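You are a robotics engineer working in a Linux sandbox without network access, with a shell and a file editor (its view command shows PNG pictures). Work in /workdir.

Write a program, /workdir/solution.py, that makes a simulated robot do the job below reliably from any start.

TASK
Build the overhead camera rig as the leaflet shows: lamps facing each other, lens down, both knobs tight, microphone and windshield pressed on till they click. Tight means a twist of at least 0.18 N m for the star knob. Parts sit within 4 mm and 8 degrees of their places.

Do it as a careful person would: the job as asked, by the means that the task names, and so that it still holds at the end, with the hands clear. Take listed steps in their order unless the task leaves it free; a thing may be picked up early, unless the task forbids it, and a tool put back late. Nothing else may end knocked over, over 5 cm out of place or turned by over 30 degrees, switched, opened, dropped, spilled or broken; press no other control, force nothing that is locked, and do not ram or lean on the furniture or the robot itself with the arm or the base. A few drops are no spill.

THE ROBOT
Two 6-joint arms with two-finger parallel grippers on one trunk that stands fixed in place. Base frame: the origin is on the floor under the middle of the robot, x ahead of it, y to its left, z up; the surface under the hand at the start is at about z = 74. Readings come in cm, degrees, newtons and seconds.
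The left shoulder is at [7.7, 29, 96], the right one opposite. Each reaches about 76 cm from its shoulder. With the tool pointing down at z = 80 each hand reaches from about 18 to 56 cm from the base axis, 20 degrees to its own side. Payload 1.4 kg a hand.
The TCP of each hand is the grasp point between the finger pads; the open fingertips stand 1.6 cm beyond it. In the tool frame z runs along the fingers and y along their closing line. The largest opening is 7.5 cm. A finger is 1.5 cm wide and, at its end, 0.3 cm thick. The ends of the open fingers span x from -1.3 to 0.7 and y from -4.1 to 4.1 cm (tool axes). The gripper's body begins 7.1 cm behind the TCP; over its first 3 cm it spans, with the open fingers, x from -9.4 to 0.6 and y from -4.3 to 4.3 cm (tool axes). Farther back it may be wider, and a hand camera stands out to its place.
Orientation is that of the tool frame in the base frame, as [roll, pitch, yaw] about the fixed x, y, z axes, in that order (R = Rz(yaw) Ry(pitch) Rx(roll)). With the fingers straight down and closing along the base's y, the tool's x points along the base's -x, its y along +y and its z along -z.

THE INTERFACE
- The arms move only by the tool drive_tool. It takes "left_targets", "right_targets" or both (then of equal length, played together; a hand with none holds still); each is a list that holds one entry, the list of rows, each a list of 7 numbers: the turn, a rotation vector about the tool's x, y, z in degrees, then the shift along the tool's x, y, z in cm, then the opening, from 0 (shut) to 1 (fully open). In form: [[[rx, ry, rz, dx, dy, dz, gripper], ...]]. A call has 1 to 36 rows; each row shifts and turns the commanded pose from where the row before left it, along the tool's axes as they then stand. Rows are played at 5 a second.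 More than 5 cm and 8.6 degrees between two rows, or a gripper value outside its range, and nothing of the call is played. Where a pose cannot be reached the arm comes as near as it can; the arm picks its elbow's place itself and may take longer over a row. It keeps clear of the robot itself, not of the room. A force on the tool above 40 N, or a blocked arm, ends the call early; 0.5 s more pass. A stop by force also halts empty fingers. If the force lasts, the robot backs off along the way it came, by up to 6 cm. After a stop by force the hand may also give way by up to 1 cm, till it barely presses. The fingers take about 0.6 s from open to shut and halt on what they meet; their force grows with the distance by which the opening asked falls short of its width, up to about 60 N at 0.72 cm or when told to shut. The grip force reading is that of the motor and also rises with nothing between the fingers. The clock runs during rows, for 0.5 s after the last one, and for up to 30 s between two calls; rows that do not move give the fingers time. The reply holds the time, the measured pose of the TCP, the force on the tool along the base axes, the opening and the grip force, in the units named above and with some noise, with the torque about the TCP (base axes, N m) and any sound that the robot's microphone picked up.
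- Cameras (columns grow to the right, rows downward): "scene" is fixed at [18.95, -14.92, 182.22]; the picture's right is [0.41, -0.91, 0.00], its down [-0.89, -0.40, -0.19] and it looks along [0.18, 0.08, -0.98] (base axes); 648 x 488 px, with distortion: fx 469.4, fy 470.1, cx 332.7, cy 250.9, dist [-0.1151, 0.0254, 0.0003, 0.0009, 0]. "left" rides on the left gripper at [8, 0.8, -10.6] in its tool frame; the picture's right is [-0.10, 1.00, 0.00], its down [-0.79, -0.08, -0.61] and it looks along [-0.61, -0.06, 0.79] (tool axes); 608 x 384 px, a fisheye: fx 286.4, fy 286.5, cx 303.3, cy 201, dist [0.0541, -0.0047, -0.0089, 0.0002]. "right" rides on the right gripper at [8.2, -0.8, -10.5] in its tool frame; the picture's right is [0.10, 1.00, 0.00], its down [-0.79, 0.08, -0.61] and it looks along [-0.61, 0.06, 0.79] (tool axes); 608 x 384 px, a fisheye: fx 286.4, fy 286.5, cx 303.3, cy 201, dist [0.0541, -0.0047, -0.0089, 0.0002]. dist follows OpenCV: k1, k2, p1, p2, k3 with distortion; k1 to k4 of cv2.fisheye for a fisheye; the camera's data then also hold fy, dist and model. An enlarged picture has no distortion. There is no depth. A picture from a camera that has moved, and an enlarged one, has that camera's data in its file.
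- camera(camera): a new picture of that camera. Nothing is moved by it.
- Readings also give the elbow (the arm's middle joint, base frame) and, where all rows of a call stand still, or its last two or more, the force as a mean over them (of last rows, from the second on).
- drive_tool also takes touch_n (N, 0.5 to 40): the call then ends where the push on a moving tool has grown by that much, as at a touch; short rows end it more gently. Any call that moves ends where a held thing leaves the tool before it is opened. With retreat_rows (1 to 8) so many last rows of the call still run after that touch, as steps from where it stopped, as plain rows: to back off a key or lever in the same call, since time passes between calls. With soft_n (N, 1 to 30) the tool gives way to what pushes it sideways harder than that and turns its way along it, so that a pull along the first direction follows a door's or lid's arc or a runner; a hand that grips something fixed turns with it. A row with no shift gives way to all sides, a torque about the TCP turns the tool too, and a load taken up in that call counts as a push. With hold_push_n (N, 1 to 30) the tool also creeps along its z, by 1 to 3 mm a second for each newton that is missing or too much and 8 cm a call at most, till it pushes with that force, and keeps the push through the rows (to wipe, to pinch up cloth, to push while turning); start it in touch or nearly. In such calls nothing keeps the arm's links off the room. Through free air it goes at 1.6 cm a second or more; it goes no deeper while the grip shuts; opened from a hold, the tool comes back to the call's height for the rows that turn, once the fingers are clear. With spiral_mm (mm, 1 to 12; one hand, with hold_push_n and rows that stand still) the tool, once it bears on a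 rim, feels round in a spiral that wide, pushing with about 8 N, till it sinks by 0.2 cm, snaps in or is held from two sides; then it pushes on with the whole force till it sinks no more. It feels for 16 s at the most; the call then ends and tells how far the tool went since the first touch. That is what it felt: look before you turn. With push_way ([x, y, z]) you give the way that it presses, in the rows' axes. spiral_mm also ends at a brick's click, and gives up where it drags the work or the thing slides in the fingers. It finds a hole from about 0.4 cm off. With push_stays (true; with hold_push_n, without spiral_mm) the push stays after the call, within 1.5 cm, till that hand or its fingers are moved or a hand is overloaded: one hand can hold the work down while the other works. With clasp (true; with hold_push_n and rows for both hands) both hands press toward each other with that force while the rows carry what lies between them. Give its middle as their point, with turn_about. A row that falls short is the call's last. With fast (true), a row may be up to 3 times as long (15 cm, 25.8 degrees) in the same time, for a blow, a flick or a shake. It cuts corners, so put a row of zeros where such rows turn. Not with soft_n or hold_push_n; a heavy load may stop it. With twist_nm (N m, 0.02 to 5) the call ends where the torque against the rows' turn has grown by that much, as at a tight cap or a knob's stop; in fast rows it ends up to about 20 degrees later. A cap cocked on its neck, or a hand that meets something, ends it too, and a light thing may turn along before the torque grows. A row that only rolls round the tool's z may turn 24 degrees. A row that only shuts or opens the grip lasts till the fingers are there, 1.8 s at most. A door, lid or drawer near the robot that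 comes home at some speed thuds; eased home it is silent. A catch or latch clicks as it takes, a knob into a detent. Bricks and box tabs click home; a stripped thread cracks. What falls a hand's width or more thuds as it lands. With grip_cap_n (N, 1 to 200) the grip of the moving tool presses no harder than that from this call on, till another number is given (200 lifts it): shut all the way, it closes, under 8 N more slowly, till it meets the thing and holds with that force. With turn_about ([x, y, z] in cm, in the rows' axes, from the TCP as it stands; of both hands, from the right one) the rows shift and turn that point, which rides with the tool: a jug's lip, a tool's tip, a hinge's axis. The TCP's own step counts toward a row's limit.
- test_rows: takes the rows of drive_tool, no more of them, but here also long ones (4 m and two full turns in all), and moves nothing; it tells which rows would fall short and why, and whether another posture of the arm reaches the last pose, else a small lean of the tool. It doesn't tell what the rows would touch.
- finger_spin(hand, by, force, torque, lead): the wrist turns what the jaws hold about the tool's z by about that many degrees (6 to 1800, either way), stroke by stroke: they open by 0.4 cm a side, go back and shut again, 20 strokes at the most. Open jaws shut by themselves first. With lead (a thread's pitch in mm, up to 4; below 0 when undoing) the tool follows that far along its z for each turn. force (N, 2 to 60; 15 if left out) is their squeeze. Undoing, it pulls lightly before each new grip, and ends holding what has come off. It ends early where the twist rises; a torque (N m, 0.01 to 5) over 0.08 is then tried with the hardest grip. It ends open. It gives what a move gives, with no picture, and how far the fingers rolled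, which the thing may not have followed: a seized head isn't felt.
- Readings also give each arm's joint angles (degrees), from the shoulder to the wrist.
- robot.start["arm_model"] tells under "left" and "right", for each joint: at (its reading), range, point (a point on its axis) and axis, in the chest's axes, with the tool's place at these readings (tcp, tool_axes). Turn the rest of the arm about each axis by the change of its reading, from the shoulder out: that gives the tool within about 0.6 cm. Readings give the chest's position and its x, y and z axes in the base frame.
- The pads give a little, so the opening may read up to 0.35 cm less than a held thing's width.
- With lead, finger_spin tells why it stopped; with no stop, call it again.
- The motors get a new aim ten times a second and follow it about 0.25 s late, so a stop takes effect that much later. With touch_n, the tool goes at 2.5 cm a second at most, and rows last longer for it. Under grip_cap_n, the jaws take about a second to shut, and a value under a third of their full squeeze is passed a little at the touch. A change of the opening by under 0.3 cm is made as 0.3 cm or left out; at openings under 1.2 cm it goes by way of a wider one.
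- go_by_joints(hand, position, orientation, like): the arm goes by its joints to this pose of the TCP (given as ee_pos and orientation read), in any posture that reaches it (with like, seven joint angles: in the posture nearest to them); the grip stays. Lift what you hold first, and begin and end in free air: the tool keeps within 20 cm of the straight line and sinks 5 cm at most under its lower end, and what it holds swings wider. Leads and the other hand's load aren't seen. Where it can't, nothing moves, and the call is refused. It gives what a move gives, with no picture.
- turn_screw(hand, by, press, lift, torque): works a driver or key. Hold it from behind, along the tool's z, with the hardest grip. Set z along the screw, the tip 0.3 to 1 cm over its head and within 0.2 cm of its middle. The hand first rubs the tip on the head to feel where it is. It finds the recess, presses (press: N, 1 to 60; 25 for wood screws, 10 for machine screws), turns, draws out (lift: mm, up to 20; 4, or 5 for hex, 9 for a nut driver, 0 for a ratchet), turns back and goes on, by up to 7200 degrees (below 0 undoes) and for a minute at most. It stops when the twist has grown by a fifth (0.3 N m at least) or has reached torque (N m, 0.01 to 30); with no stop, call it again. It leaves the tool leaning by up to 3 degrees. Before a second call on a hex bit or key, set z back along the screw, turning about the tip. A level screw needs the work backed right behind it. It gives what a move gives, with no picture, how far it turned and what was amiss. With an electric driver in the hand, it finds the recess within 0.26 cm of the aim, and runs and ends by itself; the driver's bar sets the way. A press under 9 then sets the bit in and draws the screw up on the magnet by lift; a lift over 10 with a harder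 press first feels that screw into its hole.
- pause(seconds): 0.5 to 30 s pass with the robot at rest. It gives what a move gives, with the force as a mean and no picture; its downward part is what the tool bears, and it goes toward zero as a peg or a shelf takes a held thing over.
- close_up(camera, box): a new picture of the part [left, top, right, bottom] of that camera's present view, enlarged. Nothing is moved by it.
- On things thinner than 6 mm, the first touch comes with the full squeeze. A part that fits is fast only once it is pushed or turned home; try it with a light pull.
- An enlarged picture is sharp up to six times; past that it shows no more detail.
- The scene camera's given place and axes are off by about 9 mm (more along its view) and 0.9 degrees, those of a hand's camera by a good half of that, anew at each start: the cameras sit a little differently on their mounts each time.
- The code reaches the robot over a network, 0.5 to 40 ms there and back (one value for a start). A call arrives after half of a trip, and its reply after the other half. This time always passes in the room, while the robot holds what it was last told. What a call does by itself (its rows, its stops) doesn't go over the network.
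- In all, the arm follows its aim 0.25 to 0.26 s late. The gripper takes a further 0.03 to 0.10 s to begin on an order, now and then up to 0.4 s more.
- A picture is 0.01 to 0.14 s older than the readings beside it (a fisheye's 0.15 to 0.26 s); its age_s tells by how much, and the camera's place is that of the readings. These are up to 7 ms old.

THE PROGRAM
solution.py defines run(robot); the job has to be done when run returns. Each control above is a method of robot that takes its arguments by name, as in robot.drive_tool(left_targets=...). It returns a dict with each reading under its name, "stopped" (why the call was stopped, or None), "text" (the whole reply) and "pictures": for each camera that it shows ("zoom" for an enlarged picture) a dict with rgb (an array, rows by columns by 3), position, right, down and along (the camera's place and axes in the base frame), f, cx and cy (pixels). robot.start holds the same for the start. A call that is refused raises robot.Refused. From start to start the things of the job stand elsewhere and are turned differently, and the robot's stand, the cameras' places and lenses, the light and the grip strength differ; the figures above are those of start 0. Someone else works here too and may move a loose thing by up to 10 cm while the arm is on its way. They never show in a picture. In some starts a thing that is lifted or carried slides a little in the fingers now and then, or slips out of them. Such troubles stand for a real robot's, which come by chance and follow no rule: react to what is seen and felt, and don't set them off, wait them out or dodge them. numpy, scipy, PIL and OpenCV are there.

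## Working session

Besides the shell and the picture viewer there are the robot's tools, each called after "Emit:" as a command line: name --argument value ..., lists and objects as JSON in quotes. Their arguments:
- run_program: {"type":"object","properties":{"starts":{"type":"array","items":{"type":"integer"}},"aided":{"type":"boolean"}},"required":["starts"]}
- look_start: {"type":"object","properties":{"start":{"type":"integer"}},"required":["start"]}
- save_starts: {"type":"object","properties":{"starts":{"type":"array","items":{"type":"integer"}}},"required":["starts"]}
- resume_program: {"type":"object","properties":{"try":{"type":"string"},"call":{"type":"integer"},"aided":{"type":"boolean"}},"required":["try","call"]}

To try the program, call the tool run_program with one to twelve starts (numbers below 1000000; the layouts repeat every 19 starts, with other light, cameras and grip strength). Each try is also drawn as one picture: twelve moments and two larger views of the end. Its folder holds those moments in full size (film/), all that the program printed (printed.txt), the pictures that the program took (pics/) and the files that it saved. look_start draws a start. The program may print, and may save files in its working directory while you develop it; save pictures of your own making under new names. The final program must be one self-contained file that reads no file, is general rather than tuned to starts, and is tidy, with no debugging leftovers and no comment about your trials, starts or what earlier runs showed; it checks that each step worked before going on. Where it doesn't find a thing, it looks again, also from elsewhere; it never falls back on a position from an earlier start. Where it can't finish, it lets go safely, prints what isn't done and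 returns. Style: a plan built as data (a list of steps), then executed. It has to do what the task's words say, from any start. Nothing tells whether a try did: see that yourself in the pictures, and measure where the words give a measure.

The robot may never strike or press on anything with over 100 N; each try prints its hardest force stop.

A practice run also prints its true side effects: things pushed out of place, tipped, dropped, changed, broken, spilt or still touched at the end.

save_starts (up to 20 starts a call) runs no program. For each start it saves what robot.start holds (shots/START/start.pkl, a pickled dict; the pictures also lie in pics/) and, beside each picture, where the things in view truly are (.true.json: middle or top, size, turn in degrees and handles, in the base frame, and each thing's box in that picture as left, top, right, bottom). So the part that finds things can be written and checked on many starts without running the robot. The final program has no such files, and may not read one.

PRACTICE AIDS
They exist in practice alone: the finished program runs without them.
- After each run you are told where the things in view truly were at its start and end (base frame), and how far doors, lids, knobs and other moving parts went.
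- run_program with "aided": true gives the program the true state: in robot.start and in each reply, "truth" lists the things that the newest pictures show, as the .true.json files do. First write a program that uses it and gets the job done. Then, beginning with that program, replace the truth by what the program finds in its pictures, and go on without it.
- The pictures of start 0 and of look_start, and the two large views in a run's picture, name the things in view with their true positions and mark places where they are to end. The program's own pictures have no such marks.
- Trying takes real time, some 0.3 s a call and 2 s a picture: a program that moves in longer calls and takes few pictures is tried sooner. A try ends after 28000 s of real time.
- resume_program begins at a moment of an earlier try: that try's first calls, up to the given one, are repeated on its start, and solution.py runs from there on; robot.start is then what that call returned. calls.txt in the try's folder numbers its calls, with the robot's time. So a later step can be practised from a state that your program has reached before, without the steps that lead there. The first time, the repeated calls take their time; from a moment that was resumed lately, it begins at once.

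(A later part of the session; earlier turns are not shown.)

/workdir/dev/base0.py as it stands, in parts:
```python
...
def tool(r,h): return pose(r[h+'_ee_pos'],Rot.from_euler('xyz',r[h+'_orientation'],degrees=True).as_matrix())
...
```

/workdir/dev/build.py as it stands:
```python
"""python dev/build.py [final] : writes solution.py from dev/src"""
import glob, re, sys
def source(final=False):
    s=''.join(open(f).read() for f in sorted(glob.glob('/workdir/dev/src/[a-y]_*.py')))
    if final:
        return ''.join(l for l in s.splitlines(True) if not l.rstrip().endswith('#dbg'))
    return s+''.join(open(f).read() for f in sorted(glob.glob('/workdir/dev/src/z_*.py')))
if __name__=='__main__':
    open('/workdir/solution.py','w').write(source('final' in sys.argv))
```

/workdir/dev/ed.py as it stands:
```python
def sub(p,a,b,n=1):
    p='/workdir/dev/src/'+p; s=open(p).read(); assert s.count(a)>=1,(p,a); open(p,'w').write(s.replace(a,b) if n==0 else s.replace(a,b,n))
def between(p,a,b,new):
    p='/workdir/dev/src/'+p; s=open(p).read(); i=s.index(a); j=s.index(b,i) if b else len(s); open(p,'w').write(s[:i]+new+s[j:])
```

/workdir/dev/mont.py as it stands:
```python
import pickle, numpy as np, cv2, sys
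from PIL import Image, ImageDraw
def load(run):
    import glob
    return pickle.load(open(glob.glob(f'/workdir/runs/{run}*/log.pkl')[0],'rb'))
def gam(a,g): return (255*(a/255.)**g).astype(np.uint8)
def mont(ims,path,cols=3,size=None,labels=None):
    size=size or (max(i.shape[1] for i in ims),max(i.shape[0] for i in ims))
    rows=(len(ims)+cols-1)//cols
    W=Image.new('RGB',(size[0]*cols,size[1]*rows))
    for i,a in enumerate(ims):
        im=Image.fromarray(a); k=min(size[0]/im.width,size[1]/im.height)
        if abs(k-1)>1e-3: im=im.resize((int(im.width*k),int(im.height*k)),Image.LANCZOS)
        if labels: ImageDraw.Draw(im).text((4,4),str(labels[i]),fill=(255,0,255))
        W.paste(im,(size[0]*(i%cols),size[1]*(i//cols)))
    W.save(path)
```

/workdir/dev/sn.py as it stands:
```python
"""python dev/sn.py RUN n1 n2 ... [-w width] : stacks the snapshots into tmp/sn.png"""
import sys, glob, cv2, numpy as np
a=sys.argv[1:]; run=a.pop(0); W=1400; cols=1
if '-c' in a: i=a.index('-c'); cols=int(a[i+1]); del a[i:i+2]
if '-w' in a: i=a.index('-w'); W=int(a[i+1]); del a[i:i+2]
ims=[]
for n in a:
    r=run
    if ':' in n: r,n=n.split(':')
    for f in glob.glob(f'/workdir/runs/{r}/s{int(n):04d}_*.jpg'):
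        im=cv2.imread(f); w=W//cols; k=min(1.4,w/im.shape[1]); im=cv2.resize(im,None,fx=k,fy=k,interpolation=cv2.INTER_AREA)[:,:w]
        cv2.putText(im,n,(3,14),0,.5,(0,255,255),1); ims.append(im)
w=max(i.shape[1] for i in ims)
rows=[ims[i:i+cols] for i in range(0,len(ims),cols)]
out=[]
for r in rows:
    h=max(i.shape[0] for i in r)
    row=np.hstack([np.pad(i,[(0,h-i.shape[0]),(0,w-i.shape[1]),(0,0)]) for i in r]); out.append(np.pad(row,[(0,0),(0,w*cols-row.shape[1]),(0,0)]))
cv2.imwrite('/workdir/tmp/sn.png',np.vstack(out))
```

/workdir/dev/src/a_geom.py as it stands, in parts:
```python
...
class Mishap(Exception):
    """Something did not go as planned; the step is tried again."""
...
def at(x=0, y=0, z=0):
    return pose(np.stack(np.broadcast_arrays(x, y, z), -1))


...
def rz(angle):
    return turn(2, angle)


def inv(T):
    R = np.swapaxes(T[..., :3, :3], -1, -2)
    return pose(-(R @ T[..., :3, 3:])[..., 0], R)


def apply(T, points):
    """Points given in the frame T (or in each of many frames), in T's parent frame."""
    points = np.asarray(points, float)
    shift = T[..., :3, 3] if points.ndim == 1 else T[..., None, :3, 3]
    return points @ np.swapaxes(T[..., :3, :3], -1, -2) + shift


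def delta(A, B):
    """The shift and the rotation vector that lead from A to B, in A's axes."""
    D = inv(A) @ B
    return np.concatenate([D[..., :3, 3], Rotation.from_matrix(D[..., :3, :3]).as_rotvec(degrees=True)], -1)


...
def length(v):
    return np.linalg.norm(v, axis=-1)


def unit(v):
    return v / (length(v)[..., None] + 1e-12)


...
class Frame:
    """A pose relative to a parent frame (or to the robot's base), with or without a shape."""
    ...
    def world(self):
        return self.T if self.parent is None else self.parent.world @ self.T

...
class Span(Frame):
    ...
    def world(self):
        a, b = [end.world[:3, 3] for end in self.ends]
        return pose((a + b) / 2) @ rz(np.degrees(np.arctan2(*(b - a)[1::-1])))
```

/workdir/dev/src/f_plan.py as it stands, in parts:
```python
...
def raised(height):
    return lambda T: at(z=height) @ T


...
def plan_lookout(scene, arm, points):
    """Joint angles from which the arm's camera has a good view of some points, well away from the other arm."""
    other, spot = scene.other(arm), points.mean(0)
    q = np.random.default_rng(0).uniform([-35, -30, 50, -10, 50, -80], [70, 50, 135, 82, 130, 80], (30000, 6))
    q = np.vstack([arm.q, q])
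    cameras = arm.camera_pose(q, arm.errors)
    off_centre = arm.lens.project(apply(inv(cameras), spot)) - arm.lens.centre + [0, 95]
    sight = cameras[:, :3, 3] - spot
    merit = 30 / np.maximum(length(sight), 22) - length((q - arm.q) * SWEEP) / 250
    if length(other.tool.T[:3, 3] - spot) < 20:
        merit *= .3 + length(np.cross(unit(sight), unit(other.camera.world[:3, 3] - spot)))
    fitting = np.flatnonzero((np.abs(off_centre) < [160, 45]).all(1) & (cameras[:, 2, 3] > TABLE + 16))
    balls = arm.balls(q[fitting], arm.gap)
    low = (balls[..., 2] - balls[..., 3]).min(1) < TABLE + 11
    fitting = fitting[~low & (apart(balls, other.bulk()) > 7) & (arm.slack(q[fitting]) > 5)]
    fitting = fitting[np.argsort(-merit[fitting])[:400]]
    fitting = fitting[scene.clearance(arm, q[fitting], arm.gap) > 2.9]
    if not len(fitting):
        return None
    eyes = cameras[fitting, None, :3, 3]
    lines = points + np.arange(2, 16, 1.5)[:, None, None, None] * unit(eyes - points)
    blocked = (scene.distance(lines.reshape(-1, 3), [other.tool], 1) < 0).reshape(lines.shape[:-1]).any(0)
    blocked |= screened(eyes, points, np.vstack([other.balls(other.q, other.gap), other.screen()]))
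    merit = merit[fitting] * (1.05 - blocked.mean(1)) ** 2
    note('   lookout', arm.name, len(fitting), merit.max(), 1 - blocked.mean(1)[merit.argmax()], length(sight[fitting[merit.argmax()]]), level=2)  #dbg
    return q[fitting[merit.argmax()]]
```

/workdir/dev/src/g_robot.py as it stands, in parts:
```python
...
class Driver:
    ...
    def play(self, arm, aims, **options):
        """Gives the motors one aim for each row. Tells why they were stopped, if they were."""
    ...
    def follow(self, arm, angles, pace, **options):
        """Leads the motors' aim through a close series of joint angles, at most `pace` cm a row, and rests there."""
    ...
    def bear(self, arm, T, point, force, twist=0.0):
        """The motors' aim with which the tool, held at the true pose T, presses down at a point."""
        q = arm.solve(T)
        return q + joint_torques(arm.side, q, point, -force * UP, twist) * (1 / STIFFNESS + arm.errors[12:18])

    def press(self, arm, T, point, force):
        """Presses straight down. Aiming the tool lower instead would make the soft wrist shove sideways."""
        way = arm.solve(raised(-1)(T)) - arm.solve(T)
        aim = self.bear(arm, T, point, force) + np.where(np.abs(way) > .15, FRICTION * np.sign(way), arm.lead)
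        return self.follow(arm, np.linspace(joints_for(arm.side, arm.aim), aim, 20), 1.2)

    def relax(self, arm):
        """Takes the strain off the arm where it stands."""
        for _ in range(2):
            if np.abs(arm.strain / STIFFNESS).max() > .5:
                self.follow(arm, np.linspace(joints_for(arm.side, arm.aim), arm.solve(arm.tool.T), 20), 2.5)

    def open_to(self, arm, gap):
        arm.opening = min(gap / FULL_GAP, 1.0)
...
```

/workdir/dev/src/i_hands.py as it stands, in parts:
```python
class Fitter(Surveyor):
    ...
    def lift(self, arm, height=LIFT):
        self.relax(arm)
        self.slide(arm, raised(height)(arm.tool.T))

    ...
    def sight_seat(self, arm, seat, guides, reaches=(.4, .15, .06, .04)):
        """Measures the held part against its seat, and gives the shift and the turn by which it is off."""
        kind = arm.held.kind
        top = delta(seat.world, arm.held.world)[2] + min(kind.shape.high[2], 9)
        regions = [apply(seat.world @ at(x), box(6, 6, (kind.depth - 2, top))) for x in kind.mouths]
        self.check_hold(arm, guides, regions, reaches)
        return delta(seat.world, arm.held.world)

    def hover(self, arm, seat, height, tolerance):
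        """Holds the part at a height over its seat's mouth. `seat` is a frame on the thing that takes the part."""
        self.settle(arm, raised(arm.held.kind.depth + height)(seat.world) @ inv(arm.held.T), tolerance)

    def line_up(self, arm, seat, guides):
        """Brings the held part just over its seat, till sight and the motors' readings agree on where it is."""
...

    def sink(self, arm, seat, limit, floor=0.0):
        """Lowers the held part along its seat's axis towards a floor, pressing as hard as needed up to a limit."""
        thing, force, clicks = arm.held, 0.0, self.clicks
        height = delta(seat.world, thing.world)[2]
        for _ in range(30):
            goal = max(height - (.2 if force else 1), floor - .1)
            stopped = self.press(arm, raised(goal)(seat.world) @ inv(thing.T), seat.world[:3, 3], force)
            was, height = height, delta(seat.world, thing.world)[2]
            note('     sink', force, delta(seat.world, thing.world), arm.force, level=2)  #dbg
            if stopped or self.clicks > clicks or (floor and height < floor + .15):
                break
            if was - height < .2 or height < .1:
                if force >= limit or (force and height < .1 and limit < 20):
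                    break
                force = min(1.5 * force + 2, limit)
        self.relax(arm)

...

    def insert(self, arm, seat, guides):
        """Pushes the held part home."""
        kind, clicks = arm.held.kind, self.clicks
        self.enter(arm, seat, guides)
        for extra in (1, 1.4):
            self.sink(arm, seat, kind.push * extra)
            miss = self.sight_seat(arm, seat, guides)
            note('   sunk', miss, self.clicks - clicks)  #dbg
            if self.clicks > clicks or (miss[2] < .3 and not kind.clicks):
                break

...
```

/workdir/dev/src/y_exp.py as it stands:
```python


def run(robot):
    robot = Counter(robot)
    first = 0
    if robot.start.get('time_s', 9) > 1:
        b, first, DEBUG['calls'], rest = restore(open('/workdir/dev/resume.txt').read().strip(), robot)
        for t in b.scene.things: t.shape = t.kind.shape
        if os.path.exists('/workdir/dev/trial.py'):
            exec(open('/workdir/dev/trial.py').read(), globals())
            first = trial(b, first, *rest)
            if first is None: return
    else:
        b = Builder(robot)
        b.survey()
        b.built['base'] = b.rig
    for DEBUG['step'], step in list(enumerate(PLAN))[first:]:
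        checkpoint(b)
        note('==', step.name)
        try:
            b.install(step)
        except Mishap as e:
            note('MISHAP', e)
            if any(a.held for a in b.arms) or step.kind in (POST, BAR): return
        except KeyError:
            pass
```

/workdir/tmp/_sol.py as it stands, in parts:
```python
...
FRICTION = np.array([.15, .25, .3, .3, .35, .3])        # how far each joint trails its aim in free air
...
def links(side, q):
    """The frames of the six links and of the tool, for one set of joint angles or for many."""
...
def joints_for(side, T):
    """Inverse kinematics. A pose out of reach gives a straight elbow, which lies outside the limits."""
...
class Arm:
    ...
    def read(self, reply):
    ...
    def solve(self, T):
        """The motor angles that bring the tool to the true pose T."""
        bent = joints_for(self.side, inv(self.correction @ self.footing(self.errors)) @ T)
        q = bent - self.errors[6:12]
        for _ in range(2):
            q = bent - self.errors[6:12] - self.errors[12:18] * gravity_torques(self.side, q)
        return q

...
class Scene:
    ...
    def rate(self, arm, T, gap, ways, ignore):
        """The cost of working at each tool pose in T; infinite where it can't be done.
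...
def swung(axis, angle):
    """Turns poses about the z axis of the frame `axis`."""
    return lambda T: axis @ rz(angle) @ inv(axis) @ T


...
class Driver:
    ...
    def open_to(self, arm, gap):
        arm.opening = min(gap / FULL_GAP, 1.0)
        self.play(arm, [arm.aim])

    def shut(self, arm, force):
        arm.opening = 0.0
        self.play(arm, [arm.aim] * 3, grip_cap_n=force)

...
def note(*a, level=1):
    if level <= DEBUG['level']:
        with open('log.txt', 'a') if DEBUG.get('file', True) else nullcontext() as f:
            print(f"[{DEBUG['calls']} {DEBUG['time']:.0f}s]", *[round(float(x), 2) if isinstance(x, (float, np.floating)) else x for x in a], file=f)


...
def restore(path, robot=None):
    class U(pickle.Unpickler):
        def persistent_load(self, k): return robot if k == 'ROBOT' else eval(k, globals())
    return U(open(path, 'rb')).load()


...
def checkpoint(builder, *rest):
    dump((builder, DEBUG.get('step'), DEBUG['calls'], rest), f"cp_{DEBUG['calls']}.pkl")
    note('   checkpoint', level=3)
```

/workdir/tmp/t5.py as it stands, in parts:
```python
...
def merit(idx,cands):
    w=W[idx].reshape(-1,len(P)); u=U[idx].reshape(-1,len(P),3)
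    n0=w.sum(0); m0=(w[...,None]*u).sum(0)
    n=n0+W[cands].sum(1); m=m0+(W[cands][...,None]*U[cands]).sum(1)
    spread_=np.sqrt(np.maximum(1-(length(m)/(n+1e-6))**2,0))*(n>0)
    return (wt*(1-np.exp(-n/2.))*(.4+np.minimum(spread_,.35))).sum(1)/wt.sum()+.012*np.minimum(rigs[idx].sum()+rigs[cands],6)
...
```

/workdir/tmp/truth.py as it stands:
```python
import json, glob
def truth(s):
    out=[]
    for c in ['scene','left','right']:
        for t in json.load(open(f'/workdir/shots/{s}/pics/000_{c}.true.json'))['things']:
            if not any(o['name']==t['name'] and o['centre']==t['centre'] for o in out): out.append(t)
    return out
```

View /workdir/tmp/sn.png

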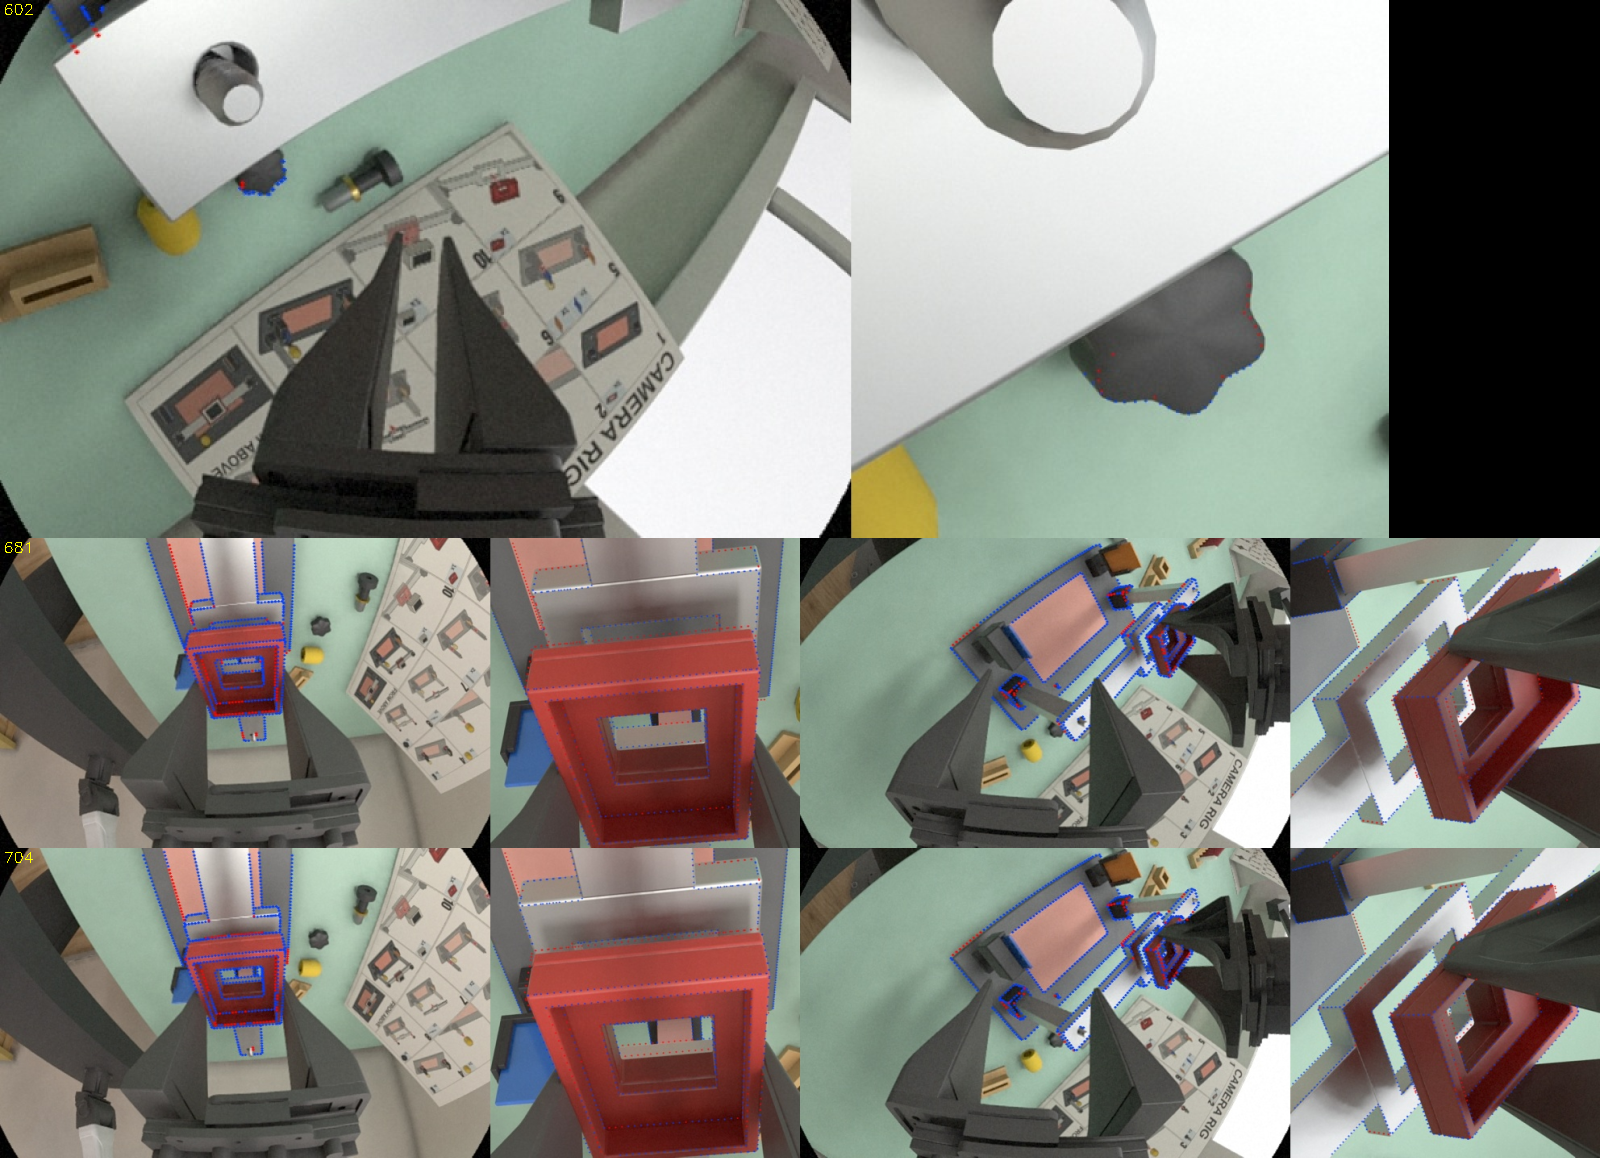

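```bash
cd /workdir; export OMP_NUM_THREADS=1; python - <<'E'
exec(open('dev/ed.py').read())
sub('f_plan.py',"lines = points + np.arange(2, 16, 1.5)[:, None, None, None] * unit(eyes - points)","lines = points + np.linspace(.1, .95, 30)[:, None, None, None] * (eyes - points)")
sub('f_plan.py',"np.argsort(-merit[fitting])[:400]","np.argsort(-merit[fitting])[:600]")
between('g_robot.py','    def press','    def relax','''    def press(self, arm, T, point, force):
        """Presses straight down. Aiming the tool lower instead would make the soft wrist shove sideways."""
        way = arm.solve(raised(-1)(T)) - arm.solve(T)
        aim = self.bear(arm, T, point, force) + np.where(np.abs(way) > .15, FRICTION * np.sign(way), arm.lead)
        return self.follow(arm, np.linspace(joints_for(arm.side, arm.aim), aim, 20), 1.2)

    def rub(self, arm, poses, point, force, **options):
        """Takes the tool through a series of poses, one a row, while it presses down."""
        way = np.diff(arm.solve(poses), axis=0, prepend=[arm.q])
        aims = [self.bear(arm, T, point, force) for T in poses] + FRICTION * np.clip(way / .05, -1, 1)
        return self.play(arm, links(arm.side, aims)[-1], **options)

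''')
between('i_hands.py','    def sink','    def insert','''    def sink(self, arm, seat, limit):
        """Lowers the held part along its seat's axis, pressing as hard as needed up to a limit."""
        thing, force, clicks = arm.held, 1.0, self.clicks
        height = delta(seat.world, thing.world)[2]
        for _ in range(30):
            goal = max(height - (.2 if force > 1 else .8), -.1)
            stopped = self.press(arm, raised(goal)(seat.world) @ inv(thing.T), seat.world[:3, 3], force)
            was, height = height, delta(seat.world, thing.world)[2]
            note('     sink', force, delta(seat.world, thing.world), arm.force, level=2)  #dbg
            if stopped or self.clicks > clicks:
                break
            if was - height < .2 or height < .1:
                if force >= limit or (force > 1 and height < .1 and not thing.kind.clicks):
                    break
                force = min(1.4 * force + 2, limit)
        self.relax(arm)

    def stir(self, arm, seat, reach):
        """Rubs the held part round on its seat's mouth, in a spiral that widens to `reach` and closes again."""
        kind, phase = arm.held.kind, np.arange(1, 37)
        radius = reach * np.interp(phase, [0, 28, 36], [.2, 1, 0])
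        yaw = 0 if kind.round else np.minimum(np.degrees(radius / kind.shape.radius), 2) * np.sin(phase * 1.1)
        poses = seat.world @ at(radius * np.cos(phase * .7), radius * np.sin(phase * .7), kind.depth - .15) @ rz(yaw)
        self.rub(arm, poses @ inv(arm.held.T), seat.world[:3, 3], 2.2)

    def sunk(self, arm, seat):
        """How far the held part is in its seat's mouth, or in the least entered of its mouths."""
        kind = arm.held.kind
        note('     at', delta(seat.world, arm.held.world), arm.force, level=2)  #dbg
        return kind.depth - apply(inv(seat.world) @ arm.held.world, [(x, 0, 0) for x in kind.mouths])[:, 2].max()

    def enter(self, arm, seat, guides):
        """Gets the held part into its seat's mouth, by sight and then by feel."""
        thing, kind = arm.held, arm.held.kind
        for reach in (.25, .35, .35, .45, .45, .55):
            self.line_up(arm, seat, guides)
            self.hover(arm, seat, .35, .1)
            self.press(arm, raised(kind.depth - .15)(seat.world) @ inv(thing.T), seat.world[:3, 3], 1.7)
            if self.sunk(arm, seat) < .3:
                self.stir(arm, seat, reach)
            if self.sunk(arm, seat) > .1:
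                miss = self.sight_seat(arm, seat, guides)
                if self.sunk(arm, seat) > .25 and length(miss[:2]) < .35:
                    return
            self.lift(arm, self.sunk(arm, seat) + .9)
        raise Mishap(f'the {kind.name} does not go into its seat')

''')
E
cat > dev/trial.py <<'E'
def trial(b, first):
    return first
E
sed -i "s/if any(a.held for a in b.arms) or step.kind in (POST, BAR): return/if any(a.held for a in b.arms) or step.kind in (POST, BAR, KNOB): return/" dev/src/y_exp.py
python dev/build.py; echo /workdir/runs/017_start43/cp_598.pkl > dev/resume.txt
```

```text
(no output)
```

Emit:
resume_program --try "017_start43" --call 598

```text
start 43: the program ran to its end; ended at 541 s after 20 calls; force stops 0; side effects: rig knob r is still touched; picture: runs/018_start43/film.png
truly, at the start (base frame, cm): square post middle [45.6, 36.6, 83.0], turned -72.0 degrees; video lamp middle [35.3, 37.8, 78.0], turned 88.0 degrees; orange filter middle [49.1, -26.3, 77.5], turned -119.0 degrees; square post middle [47.6, 30.4, 83.0], turned -72.0 degrees; video lamp middle [47.6, -34.4, 78.0], turned -146.0 degrees; blue filter middle [52.3, -20.6, 77.5], turned -119.0 degrees; cross bar middle [25.9, -7.6, 74.5], turned -86.0 degrees; camera cradle middle [27.4, -34.0, 75.2], turned 123.0 degrees; little camera middle [32.3, 27.7, 75.9], turned -84.0 degrees; star knob middle [32.7, 51.6, 75.0], turned -44.0 degrees; star knob middle [54.8, -7.2, 75.0], turned 73.0 degrees; microphone middle [60.7, -1.6, 75.1], turned -88.0 degrees; windshield middle [54.3, -13.2, 75.5], turned -10.0 degrees; filter block middle [50.8, -23.5, 75.1], turned -119.0 degrees; post block middle [46.6, 33.5, 75.4], turned -72.0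 degrees; rig base middle [41.5, 4.0, 76.7], turned -90.0 degrees
truly, at the end (base frame, cm): square post middle [43.3, 17.0, 84.0], turned -90.0 degrees; video lamp middle [35.9, 16.0, 79.6], turned 0.0 degrees; orange filter middle [35.9, 15.2, 82.6], turned -180.0 degrees; square post middle [43.3, -9.0, 84.0], turned -180.0 degrees; video lamp middle [35.9, -8.0, 79.6], turned -180.0 degrees; blue filter middle [35.9, -7.2, 82.6], turned 180.0 degrees; cross bar middle [43.3, 3.9, 91.1], turned -90.0 degrees; camera cradle middle [27.4, -34.0, 75.2], turned 123.0 degrees; little camera middle [32.3, 27.7, 75.9], turned -84.0 degrees; star knob middle [32.7, 51.6, 75.0], turned -44.0 degrees; star knob middle [43.9, -8.9, 95.7], turned 75.0 degrees; microphone middle [60.7, -1.6, 75.1], turned -88.0 degrees; windshield middle [54.3, -13.2, 75.5], turned -10.0 degrees; rig base middle [41.5, 4.0, 76.7], turned -90.0 degrees; filter block middle [50.7, -23.5, 75.1], turned -118.0 degrees; leaflet middle [74.0, -5.4, 87.3], turned -91.0 degrees
```

```bash
cd /workdir; W=200 dev/lg 018_start43 "locate"; python dev/sn.py 018_start43 618 -w 1600
```

```text
[598 0s] == right knob
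[599 519s]    lookout right 500 1.12 1.0 26.14
[602 523s]    measure star knob [0.6  0.83] moved [ 0.03 -0.04  0.01  0.02 -0.02 -4.77] right [ 0.01 -0.06  0.   -0.05 -0.01 -0.02]
[602 523s]    leg right 3.62 width 2.8 lean 20.05 20.0 hold [-0.   -0.14  2.06] via None
[606 527s]    measure star knob [0.69 0.79] moved [-0.12 -0.04  0.02 -0.01 -0.03  0.18] right [-0.01  0.07  0.17 -0.18 -0.12  0.1 ]
[611 534s]    shut 3.1 for 2.8
[612 535s]    best pose 1.38
[613 538s]    lookout left 486 1.3 1.0 28.42
[618 541s]    measure star knob [0.69 0.73 0.91 0.87] moved [ 0.08  0.29 -0.22  0.36 -1.4  -0.8 ] left [-0.01  0.08 -0.04  0.22  0.12  0.08] right [-0.08  0.06  0.09  0.14  0.12  0.11]
[618 541s] MISHAP stop
```

View /workdir/tmp/sn.png

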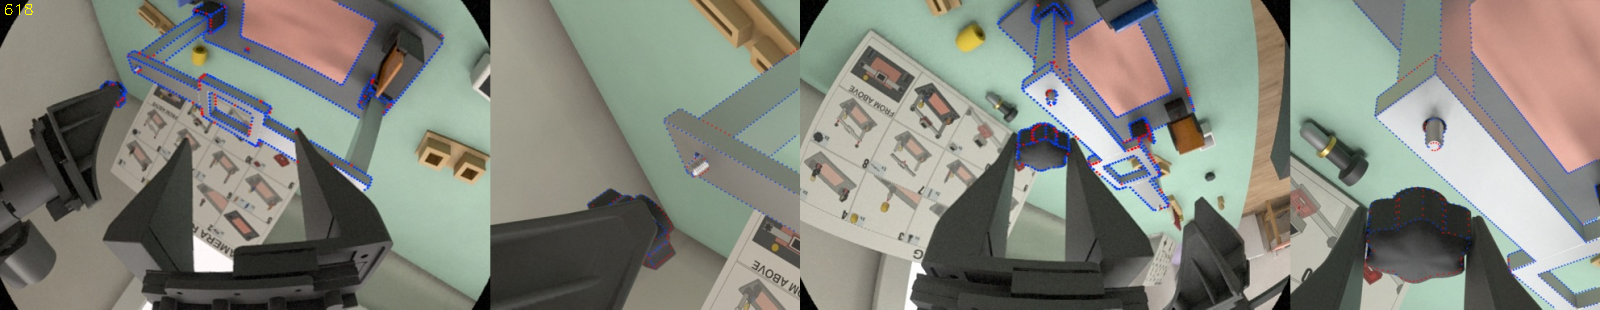

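```bash
cd /workdir; cat > dev/trial.py <<'E'
def trial(b, first, arm, seat, guides):
    thing = arm.held
    T = seat.world @ inv(thing.T)
    A = np.arange(-180, 181, 15)
    cost = b.scene.rate(arm, np.array([swung(seat.world, a)(T) for a in A]), 4.2, [], [thing])
    note('range', A[np.isfinite(cost)])
    b.line_up(arm, seat, guides)
    b.hover(arm, seat, .35, .1)
    b.press(arm, raised(.8 - .15)(seat.world) @ inv(thing.T), seat.world[:3, 3], 1.7)
    b.sunk(arm, seat)
    note(b.sight_seat(arm, seat, guides))
    b.stir(arm, seat, .2)
    b.sunk(arm, seat)
    note(b.sight_seat(arm, seat, guides))
    checkpoint(b, arm, seat, guides)
    hold = inv(thing.T)
    span = 90
    for k in range(12):
        h = delta(seat.world, arm.tool.T @ inv(hold))[2]
        start = seat.world @ at(z=h) @ hold
        poses = np.array([swung(seat.world, -a)(start) for a in np.arange(6, span + 1, 6)])
        stopped = b.rub(arm, np.vstack([poses, poses[-1:], poses[-1:]]), seat.world[:3, 3], 3, twist_nm=.3)
        note('stroke', k, stopped, delta(seat.world, arm.tool.T @ inv(hold)), arm.force, arm.torque, arm.gap, arm.strain)
        if k % 3 == 0: note(b.sight_seat(arm, seat, guides))
        if stopped:
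            checkpoint(b, arm, seat, guides)
            break
        b.relax(arm)
        b.open_to(arm, 4.2)
        h = delta(seat.world, arm.tool.T @ inv(hold))[2]
        start = seat.world @ at(z=h) @ hold
        poses = np.array([swung(seat.world, -a)(start) for a in np.arange(span - 7.5, -1, -7.5)])
        b.rub(arm, np.vstack([poses, poses[-1:], poses[-1:]]), seat.world[:3, 3], 0)
        b.shut(arm, 20)
        note('   regrip', delta(seat.world, arm.tool.T @ inv(hold)), arm.gap)
E
echo /workdir/runs/018_start43/cp_618.pkl > dev/resume.txt
```

```text
(no output)
```

Emit:
resume_program --try "018_start43" --call 618

```text
start 43: the program crashed; ended at 598 s after 44 calls; force stops 0; side effects: rig post r is still touched; picture: runs/019_start43/film.png
truly, at the start (base frame, cm): square post middle [45.6, 36.6, 83.0], turned -72.0 degrees; video lamp middle [35.3, 37.8, 78.0], turned 88.0 degrees; orange filter middle [49.1, -26.3, 77.5], turned -119.0 degrees; square post middle [47.6, 30.4, 83.0], turned -72.0 degrees; video lamp middle [47.6, -34.4, 78.0], turned -146.0 degrees; blue filter middle [52.3, -20.6, 77.5], turned -119.0 degrees; cross bar middle [25.9, -7.6, 74.5], turned -86.0 degrees; camera cradle middle [27.4, -34.0, 75.2], turned 123.0 degrees; little camera middle [32.3, 27.7, 75.9], turned -84.0 degrees; star knob middle [32.7, 51.6, 75.0], turned -44.0 degrees; star knob middle [54.8, -7.2, 75.0], turned 73.0 degrees; microphone middle [60.7, -1.6, 75.1], turned -88.0 degrees; windshield middle [54.3, -13.2, 75.5], turned -10.0 degrees; filter block middle [50.8, -23.5, 75.1], turned -119.0 degrees; post block middle [46.6, 33.5, 75.4], turned -72.0 degrees; rig base middle [41.5, 4.0, 76.7], turned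 -90.0 degrees
truly, at the end (base frame, cm): square post middle [43.3, 17.0, 84.0], turned -90.0 degrees; video lamp middle [35.9, 16.0, 79.6], turned 0.0 degrees; orange filter middle [35.9, 15.2, 82.6], turned -180.0 degrees; square post middle [43.3, -9.0, 84.0], turned 178.0 degrees; video lamp middle [35.9, -8.0, 79.6], turned -180.0 degrees; blue filter middle [35.9, -7.2, 82.6], turned 180.0 degrees; cross bar middle [43.3, 4.0, 91.1], turned -90.0 degrees; camera cradle middle [27.4, -34.0, 75.2], turned 123.0 degrees; little camera middle [32.3, 27.7, 75.9], turned -84.0 degrees; star knob middle [52.5, 1.0, 75.4], turned -6.0 degrees; windshield middle [54.3, -13.2, 75.5], turned -10.0 degrees; rig base middle [41.5, 4.0, 76.7], turned -90.0 degrees; filter block middle [50.7, -23.5, 75.1], turned -118.0 degrees; leaflet middle [74.0, -5.4, 87.3], turned -91.0 degrees; post block middle [46.2, 33.5, 75.4], turned -71.0 degrees
Traceback (most recent call last):
  File "solution.py", line 1907, in run
    first = trial(b, first, *rest)
  File "<string>", line 24, in trial
  File "solution.py", line 1724, in sight_seat
    self.check_hold(arm, guides, regions, reaches)
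    ~~~~~~~~~~~~~~~^^^^^^^^^^^^^^^^^^^^^^^^^^^^^^^
  File "solution.py", line 1686, in check_hold
    raise Mishap(f'the {thing.kind.name} is not seen in the hand')
<run_path>.Mishap: the star knob is not seen in the hand
```

```bash
cd /workdir; W=190 dev/lg 019_start43 "locate|measure"; ls runs/019_start43/s0* | tr '\n' ' '; python dev/sn.py 019_start43 $(ls runs/019_start43/ | grep ^s0 | sed 's/s0*\([0-9]*\)_.*/\1/' | tail -4 | head -3) -w 1600
```

```text
[618 0s] range [-120 -105  -90  -75  -60  -45  -30  -15    0   15   30   45   60   75]
[623 542s]    line up 0.9 [-0.13 -0.15  1.84  0.08 -0.08  0.57] [-0.04  0.01 -0.03 -0.85 -0.03  0.12]
[626 546s]      at [-0.09 -0.14  0.79  0.12 -0.3  -0.47] [-0.1 -0.2  4.2]
[630 546s] [-0.17 -0.12  0.79  0.41 -0.41 -0.83]
[631 555s]      at [-0.08 -0.08  0.79  0.56 -0.33 -0.19] [-4.6 -3.3  1.7]
[635 555s] [-0.15 -0.08  0.78  0.41 -0.49 -0.33]
[636 559s] stroke 0 None [ -0.09   0.11   0.81   0.51   0.16 -89.96] [-2.8 -3.   0.2] [-0.01 -0.06  0.04] 3.1 [-0.09  1.3   0.    0.08 -0.05  0.  ]
[640 559s] [  0.15   0.11   0.95   2.93  -0.94 -89.21]
[642 562s]    >> heard: thud
[644 568s]    regrip [-0.18  0.08  1.01  0.55 -0.28  0.06] 0.0
[645 572s] stroke 1 None [ -0.37  -0.34   0.33  -1.29  -0.3  -89.76] [6.2 4.6 1.4] [-0.02  0.07 -0.02] 0.0 [-0.06  0.61 -0.21  0.02  0.    0.  ]
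[648 581s]    regrip [-0.24 -0.06  0.31  0.43 -0.19  0.2 ] 0.0
[649 585s] stroke 2 None [ -0.54   0.11  -0.41  -0.67   1.01 -89.8 ] [-1.4 -1.6 -0.7] [0.03 0.   0.05] 0.0 [-0.13  0.78 -0.65  0.22  0.03  0.  ]
[653 594s]    regrip [-0.   -0.04 -0.18  0.46 -0.78 -0.02] 0.47
[654 598s] stroke 3 None [  0.01  -0.02  -0.21   0.47  -0.18 -89.84] [-1.1 -1.4  1.2] [-0.03 -0.01  0.06] 0.47 [ 0.    1.34  0.    0.08 -0.08  0.  ]
runs/019_start43/s0623_star_knob.jpg runs/019_start43/s0630_star_knob.jpg runs/019_start43/s0635_star_knob.jpg runs/019_start43/s0640_star_knob.jpg runs/019_start43/s0658_star_knob.jpg runs/019_start43/s0662_star_knob.jpg 
```

View /workdir/tmp/sn.png

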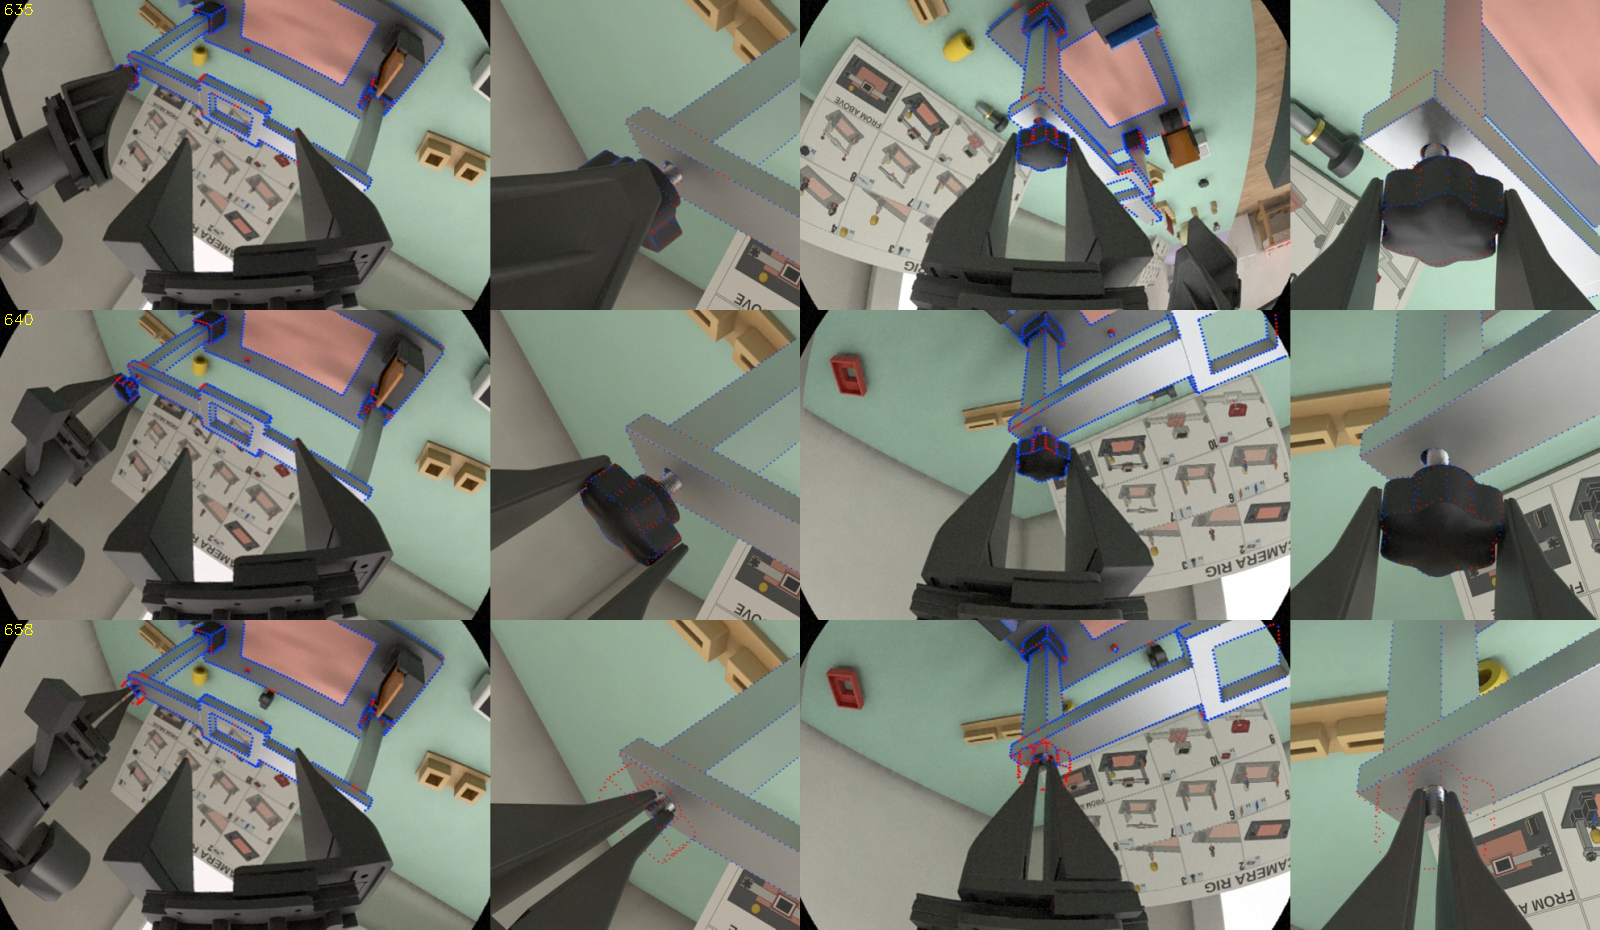

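```bash
cd /workdir; cat > dev/trial.py <<'E'
def trial(b, first, arm, seat, guides):
    thing = arm.held
    b.line_up(arm, seat, guides)
    for k in range(40):
        r, a = .05 * k ** .5, k * 2.4
        aim = Frame(at(r * np.cos(a), r * np.sin(a)), seat)
        b.relax(arm)
        b.hover(arm, aim, .3, .08)
        above = delta(seat.world, thing.world)
        b.press(arm, raised(.8 - .15)(aim.world) @ inv(thing.T), seat.world[:3, 3], 1.2)
        note('land', aim.T[:2, 3], above[:3], delta(seat.world, thing.world), arm.force[2])
        if delta(seat.world, thing.world)[2] < .62:
            note(b.sight_seat(arm, seat, guides))
            checkpoint(b, arm, seat, guides)
            b.press(arm, raised(.4)(aim.world) @ inv(thing.T), seat.world[:3, 3], 5)
            note('  pressed', delta(seat.world, thing.world), arm.force[2])
            b.lift(arm, 1.1 - delta(seat.world, thing.world)[2])
E
echo /workdir/runs/018_start43/cp_618.pkl > dev/resume.txt
```

```text
(no output)
```

Emit:
resume_program --try "018_start43" --call 618

```text
start 43: the program ran to its end; ended at 812 s after 267 calls; force stops 0; side effects: rig knob r is still touched; picture: runs/020_start43/film.png
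truly, at the start (base frame, cm): square post middle [45.6, 36.6, 83.0], turned -72.0 degrees; video lamp middle [35.3, 37.8, 78.0], turned 88.0 degrees; orange filter middle [49.1, -26.3, 77.5], turned -119.0 degrees; square post middle [47.6, 30.4, 83.0], turned -72.0 degrees; video lamp middle [47.6, -34.4, 78.0], turned -146.0 degrees; blue filter middle [52.3, -20.6, 77.5], turned -119.0 degrees; cross bar middle [25.9, -7.6, 74.5], turned -86.0 degrees; camera cradle middle [27.4, -34.0, 75.2], turned 123.0 degrees; little camera middle [32.3, 27.7, 75.9], turned -84.0 degrees; star knob middle [32.7, 51.6, 75.0], turned -44.0 degrees; star knob middle [54.8, -7.2, 75.0], turned 73.0 degrees; microphone middle [60.7, -1.6, 75.1], turned -88.0 degrees; windshield middle [54.3, -13.2, 75.5], turned -10.0 degrees; filter block middle [50.8, -23.5, 75.1], turned -119.0 degrees; post block middle [46.6, 33.5, 75.4], turned -72.0 degrees; rig base middle [41.5, 4.0, 76.7], turned -90.0 degrees
truly, at the end (base frame, cm): square post middle [43.3, 17.0, 84.0], turned -90.0 degrees; video lamp middle [35.9, 16.0, 79.6], turned 0.0 degrees; orange filter middle [35.9, 15.2, 82.6], turned -180.0 degrees; square post middle [43.3, -8.9, 84.0], turned -180.0 degrees; video lamp middle [35.9, -8.0, 79.6], turned -180.0 degrees; blue filter middle [35.9, -7.2, 82.6], turned 180.0 degrees; cross bar middle [43.3, 4.0, 91.1], turned -90.0 degrees; camera cradle middle [27.4, -34.0, 75.2], turned 123.0 degrees; little camera middle [32.3, 27.7, 75.9], turned -84.0 degrees; star knob middle [32.7, 51.6, 75.0], turned -44.0 degrees; star knob middle [43.6, -9.3, 93.4], turned 75.0 degrees; microphone middle [60.7, -1.6, 75.1], turned -88.0 degrees; windshield middle [54.3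, -13.2, 75.5], turned -10.0 degrees; rig base middle [41.5, 4.0, 76.7], turned -90.0 degrees; filter block middle [50.7, -23.5, 75.1], turned -118.0 degrees; leaflet middle [74.0, -5.4, 87.3], turned -91.0 degrees
```

```bash
cd /workdir; W=190 dev/lg 020_start43 "locate|measure" | sed 's/^\[[0-9]* [0-9]*s\] //' | tr -s ' ' | sed 's/\] \[/|/g; s/[][]//g' | awk -F'|' '/^land/{split($3,a," "); print $2 " -> " a[1],a[2],a[3]; next}{print}'
```

```text
 line up 0.9 -0.13 -0.16 1.83 0.08 -0.08 0.57|-0.02 0.05 -0.03 -0.23 -0.42 -0.45
-0.11 -0.11 0.99 -> -0.07 0.14 0.79
-0.11 -0.02 1.04 -> -0.11 0.11 0.81
-0.2 -0.1 1.06 -> -0.03 -0.13 0.78
0.11 0.04 1.04 -> 0.12 0.17 0.79
-0.03 0.07 1.41 -> -0.14 -0. 0.79
 0.18 -0.26 1.02 -> 0.31 -0.11 0.53
 0.1 -0.06 0.55 0.14 -1.13 0.24
 pressed  0.2 -0.04 0.67 0.26 -0.79 -0.01 5.2
0.15 0.05 1.17 -> 0.08 0.06 0.69
-0.11 -0.33 1.1  -> -0.13 -0.08 0.81
0.2 0.03 0.9  -> 0.27 0.19 0.77
-0.11 -0. 1.04 -> 0.05 -0.14 0.6
 0.1 -0.04 0.56 0.38 -1.39 -0.06
 pressed  0.17 0.05 0.62 0.31 -1.37 -0.13 5.0
-0.42 -0.45 1.22 -> -0.21 -0.57 0.86
0.03 0.23 1.16 -> 0.24 0.12 0.54
 0.09 -0.04 0.52 1.12 -0.8 0.11
 pressed  0.06 0.12 0.6 0.43 -0.72 0.24 5.1
-0.06 -0.08 1.12 -> -0.01 -0.07 0.56
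 0.1 0.01 0.55 1.28 -0.88 -0.15
 pressed  0.1 0.07 0.62 0.92 -0.76 -0.  2.6
 0.22 -0.03 1.02 -> 0.27 -0. 0.71
-0.09 0.14 1.05 -> 0.16 0.03 0.5
 0.08 -0.06 0.56 0.03 -0.91 -1.03
 pressed  0.04 -0.07 0.64 0.22 -0.96 -0.42 6.1
 0.23 -0.22 0.91 -> 0.05 -0.22 0.84
0.12 0.15 1.24 -> 0.11 0.13 0.78
-0.27 0.03 1.19 -> -0.2 0.13 0.8
 0.21 -0.16 1.09 -> 0.26 -0.04 0.77
-0.09 0.04 0.85 -> 0.02 0.24 0.79
-0.34 -0.39 0.93 -> -0.23 -0.18 0.78
0.08 0.19 1.1  -> 0.2 0.13 0.76
-0.31 -0.03 1.1  -> -0.06 -0.08 0.6
 0.08 -0.03 0.55 0.28 -1.12 -0.85
 pressed  0.15 0.02 0.62 0.28 -1.05 -0.41 5.5
 0. -0.17 1.33 -> 0.22 -0.19 0.57
 0.08 -0.03 0.56 0.51 -1.04 0.04
 pressed  0.28 0.04 0.6 0.4 -0.87 -0.1  4.8
-0.01 0.26 1.18 -> 0.05 0.24 0.73
-0.81 -0.08 1.92 -> -0.67 -0.3 0.95
 0.02 -0.09 1.17 -> 0.05 -0.11 0.71
-0.17 0.06 1.01 -> 0.05 -0.05 0.59
 0.09 -0.04 0.6 0.92 -0.89 0.75
 pressed  0.04 0.09 0.62 0.49 -0.78 0.49 4.1
-0. -0.1 1.11 -> 0.02 -0.13 1.01
0.19 0. 0.98 -> 0.18 -0. 0.96
-0.3 0.07 1.32 -> -0.27 0.1 0.75
 0.18 -0.29 1.1  -> 0.15 -0.29 0.75
0.2 0.39 1.23 -> 0.18 0.39 0.76
-0.38 -0.27 1.1  -> -0.3 -0.19 0.75
 0.28 -0.18 0.99 -> 0.43 0.2 0.72
-0.24 0.31 1.14 -> -0.35 0.25 0.75
-0.2 -0.25 1.23 -> -0.08 -0.24 0.74
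 0.28 -0.13 0.92 -> 0.27 0.01 0.69
-0.4 -0.03 0.96 -> -0.3 0.11 0.75
 0.16 -0.2 1.09 -> 0.33 -0.05 0.73
```

```bash
cd /workdir; export OMP_NUM_THREADS=1; grep -E "settle|land|>>" runs/020_start43/log.txt | sed 's/^\[[0-9]* [0-9]*s\] *//' | tr -s ' ' | cut -c1-60 | sed -n '100,128p'; python - <<'E'
exec(open('/workdir/dev/lib.py').read())
b,_,_,(arm,seat,g)=restore(sorted(glob.glob('/workdir/runs/020_start43/cp_*.pkl'))[1])
print(arm.q, arm.errors[6:12], arm.lead, arm.strain)
E
```

```text
settle [ 1.79 -0.64 0.74] 0.5 [2. 0.5 0.5]
settle [0.46 1.28 1.76] 0.41 [-0.1 1. -1.1]
settle [ 1.62 0.35 -0.05] 0.31 [-0.1 -0.3 -1.3]
land [-0.19 0.13] [-0.31 -0.03 1.1 ] [-0.06 -0.08 0.6 -0.18 
settle [-0.19 0.42 4.95] 0.26 [-1.5 -1. -1.8]
settle [ 2.41 -0.28 -2.7 ] 0.44 [-0.2 0.7 -0.7]
settle [ 1.87 1.23 -0.5 ] 0.36 [-1.1 0.9 -1. ]
settle [-0.27 -0.61 -2.26] 0.38 [-0.8 -0.3 -0.4]
land [ 0.05 -0.23] [ 0. -0.17 1.33] [ 0.22 -0.19 0.57 -0.09 
settle [0.2 1.33 3.95] 0.77 [-1.7 -1.4 -3.5]
settle [-1.93 -3.32 -4.57] 0.84 [ 0.4 1.1 -0.6]
settle [-0.14 -0.56 -1.97] 0.29 [3. 1.1 0.2]
settle [ 0.36 -0.86 -0.79] 0.43 [ 0.4 -0.2 0.8]
land [0.12 0.21] [-0.01 0.26 1.18] [0.05 0.24 0.73 0.19 0.21
settle [-1.4 1.47 5.14] 0.66 [2.4 1.4 0.2]
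settle [-0.89 1.37 4.94] 0.74 [ 2.1 1.2 -1.4]
settle [-1.87 2.68 4.73] 0.58 [ 0.6 0.9 -2.9]
settle [ 3.38 -3.06 -8.33] 1.66 [ 1.1 0.2 -0.9]
land [-0.24 -0.08] [-0.81 -0.08 1.92] [-0.67 -0.3 0.95 -0.3 
settle [ 1.42 0.53 -4.39] 0.28 [-1.9 -0.4 -1. ]
settle [ 1.49 -1.24 2.25] 0.73 [-1.2 -0.8 -0.6]
settle [0.14 0.29 2.46] 0.47 [ 0.5 0.3 -0.7]
settle [ 1.09 -1.34 -0.75] 0.34 [0.1 0.4 0.1]
land [ 0.23 -0.11] [ 0.02 -0.09 1.17] [ 0.05 -0.11 0.71 0.15
settle [ 0.34 -1.12 -1.4 ] 0.28 [-2.2 -0.9 -1.9]
settle [-1.01 0.11 -0.18] 0.29 [3.1 1.7 1.6]
settle [-0.54 -0.69 0.2 ] 0.32 [ 2.1 1.2 -0.2]
settle [1.53 0.97 0.88] 0.17 [ 1.8 0.9 -0.2]
land [-0.1 0.24] [-0.17 0.06 1.01] [ 0.05 -0.05 0.59 -0.11 -
[ 28.03  27.23  78.31  57.09  83.14 -17.03] [-1.05 -0.35  0.51 -0.78 -1.17  0.36] [ 0.1   0.25  0.27 -0.08 -0.35  0.3 ] [ 0.    0.26  0.    0.   -0.05  0.  ]
```

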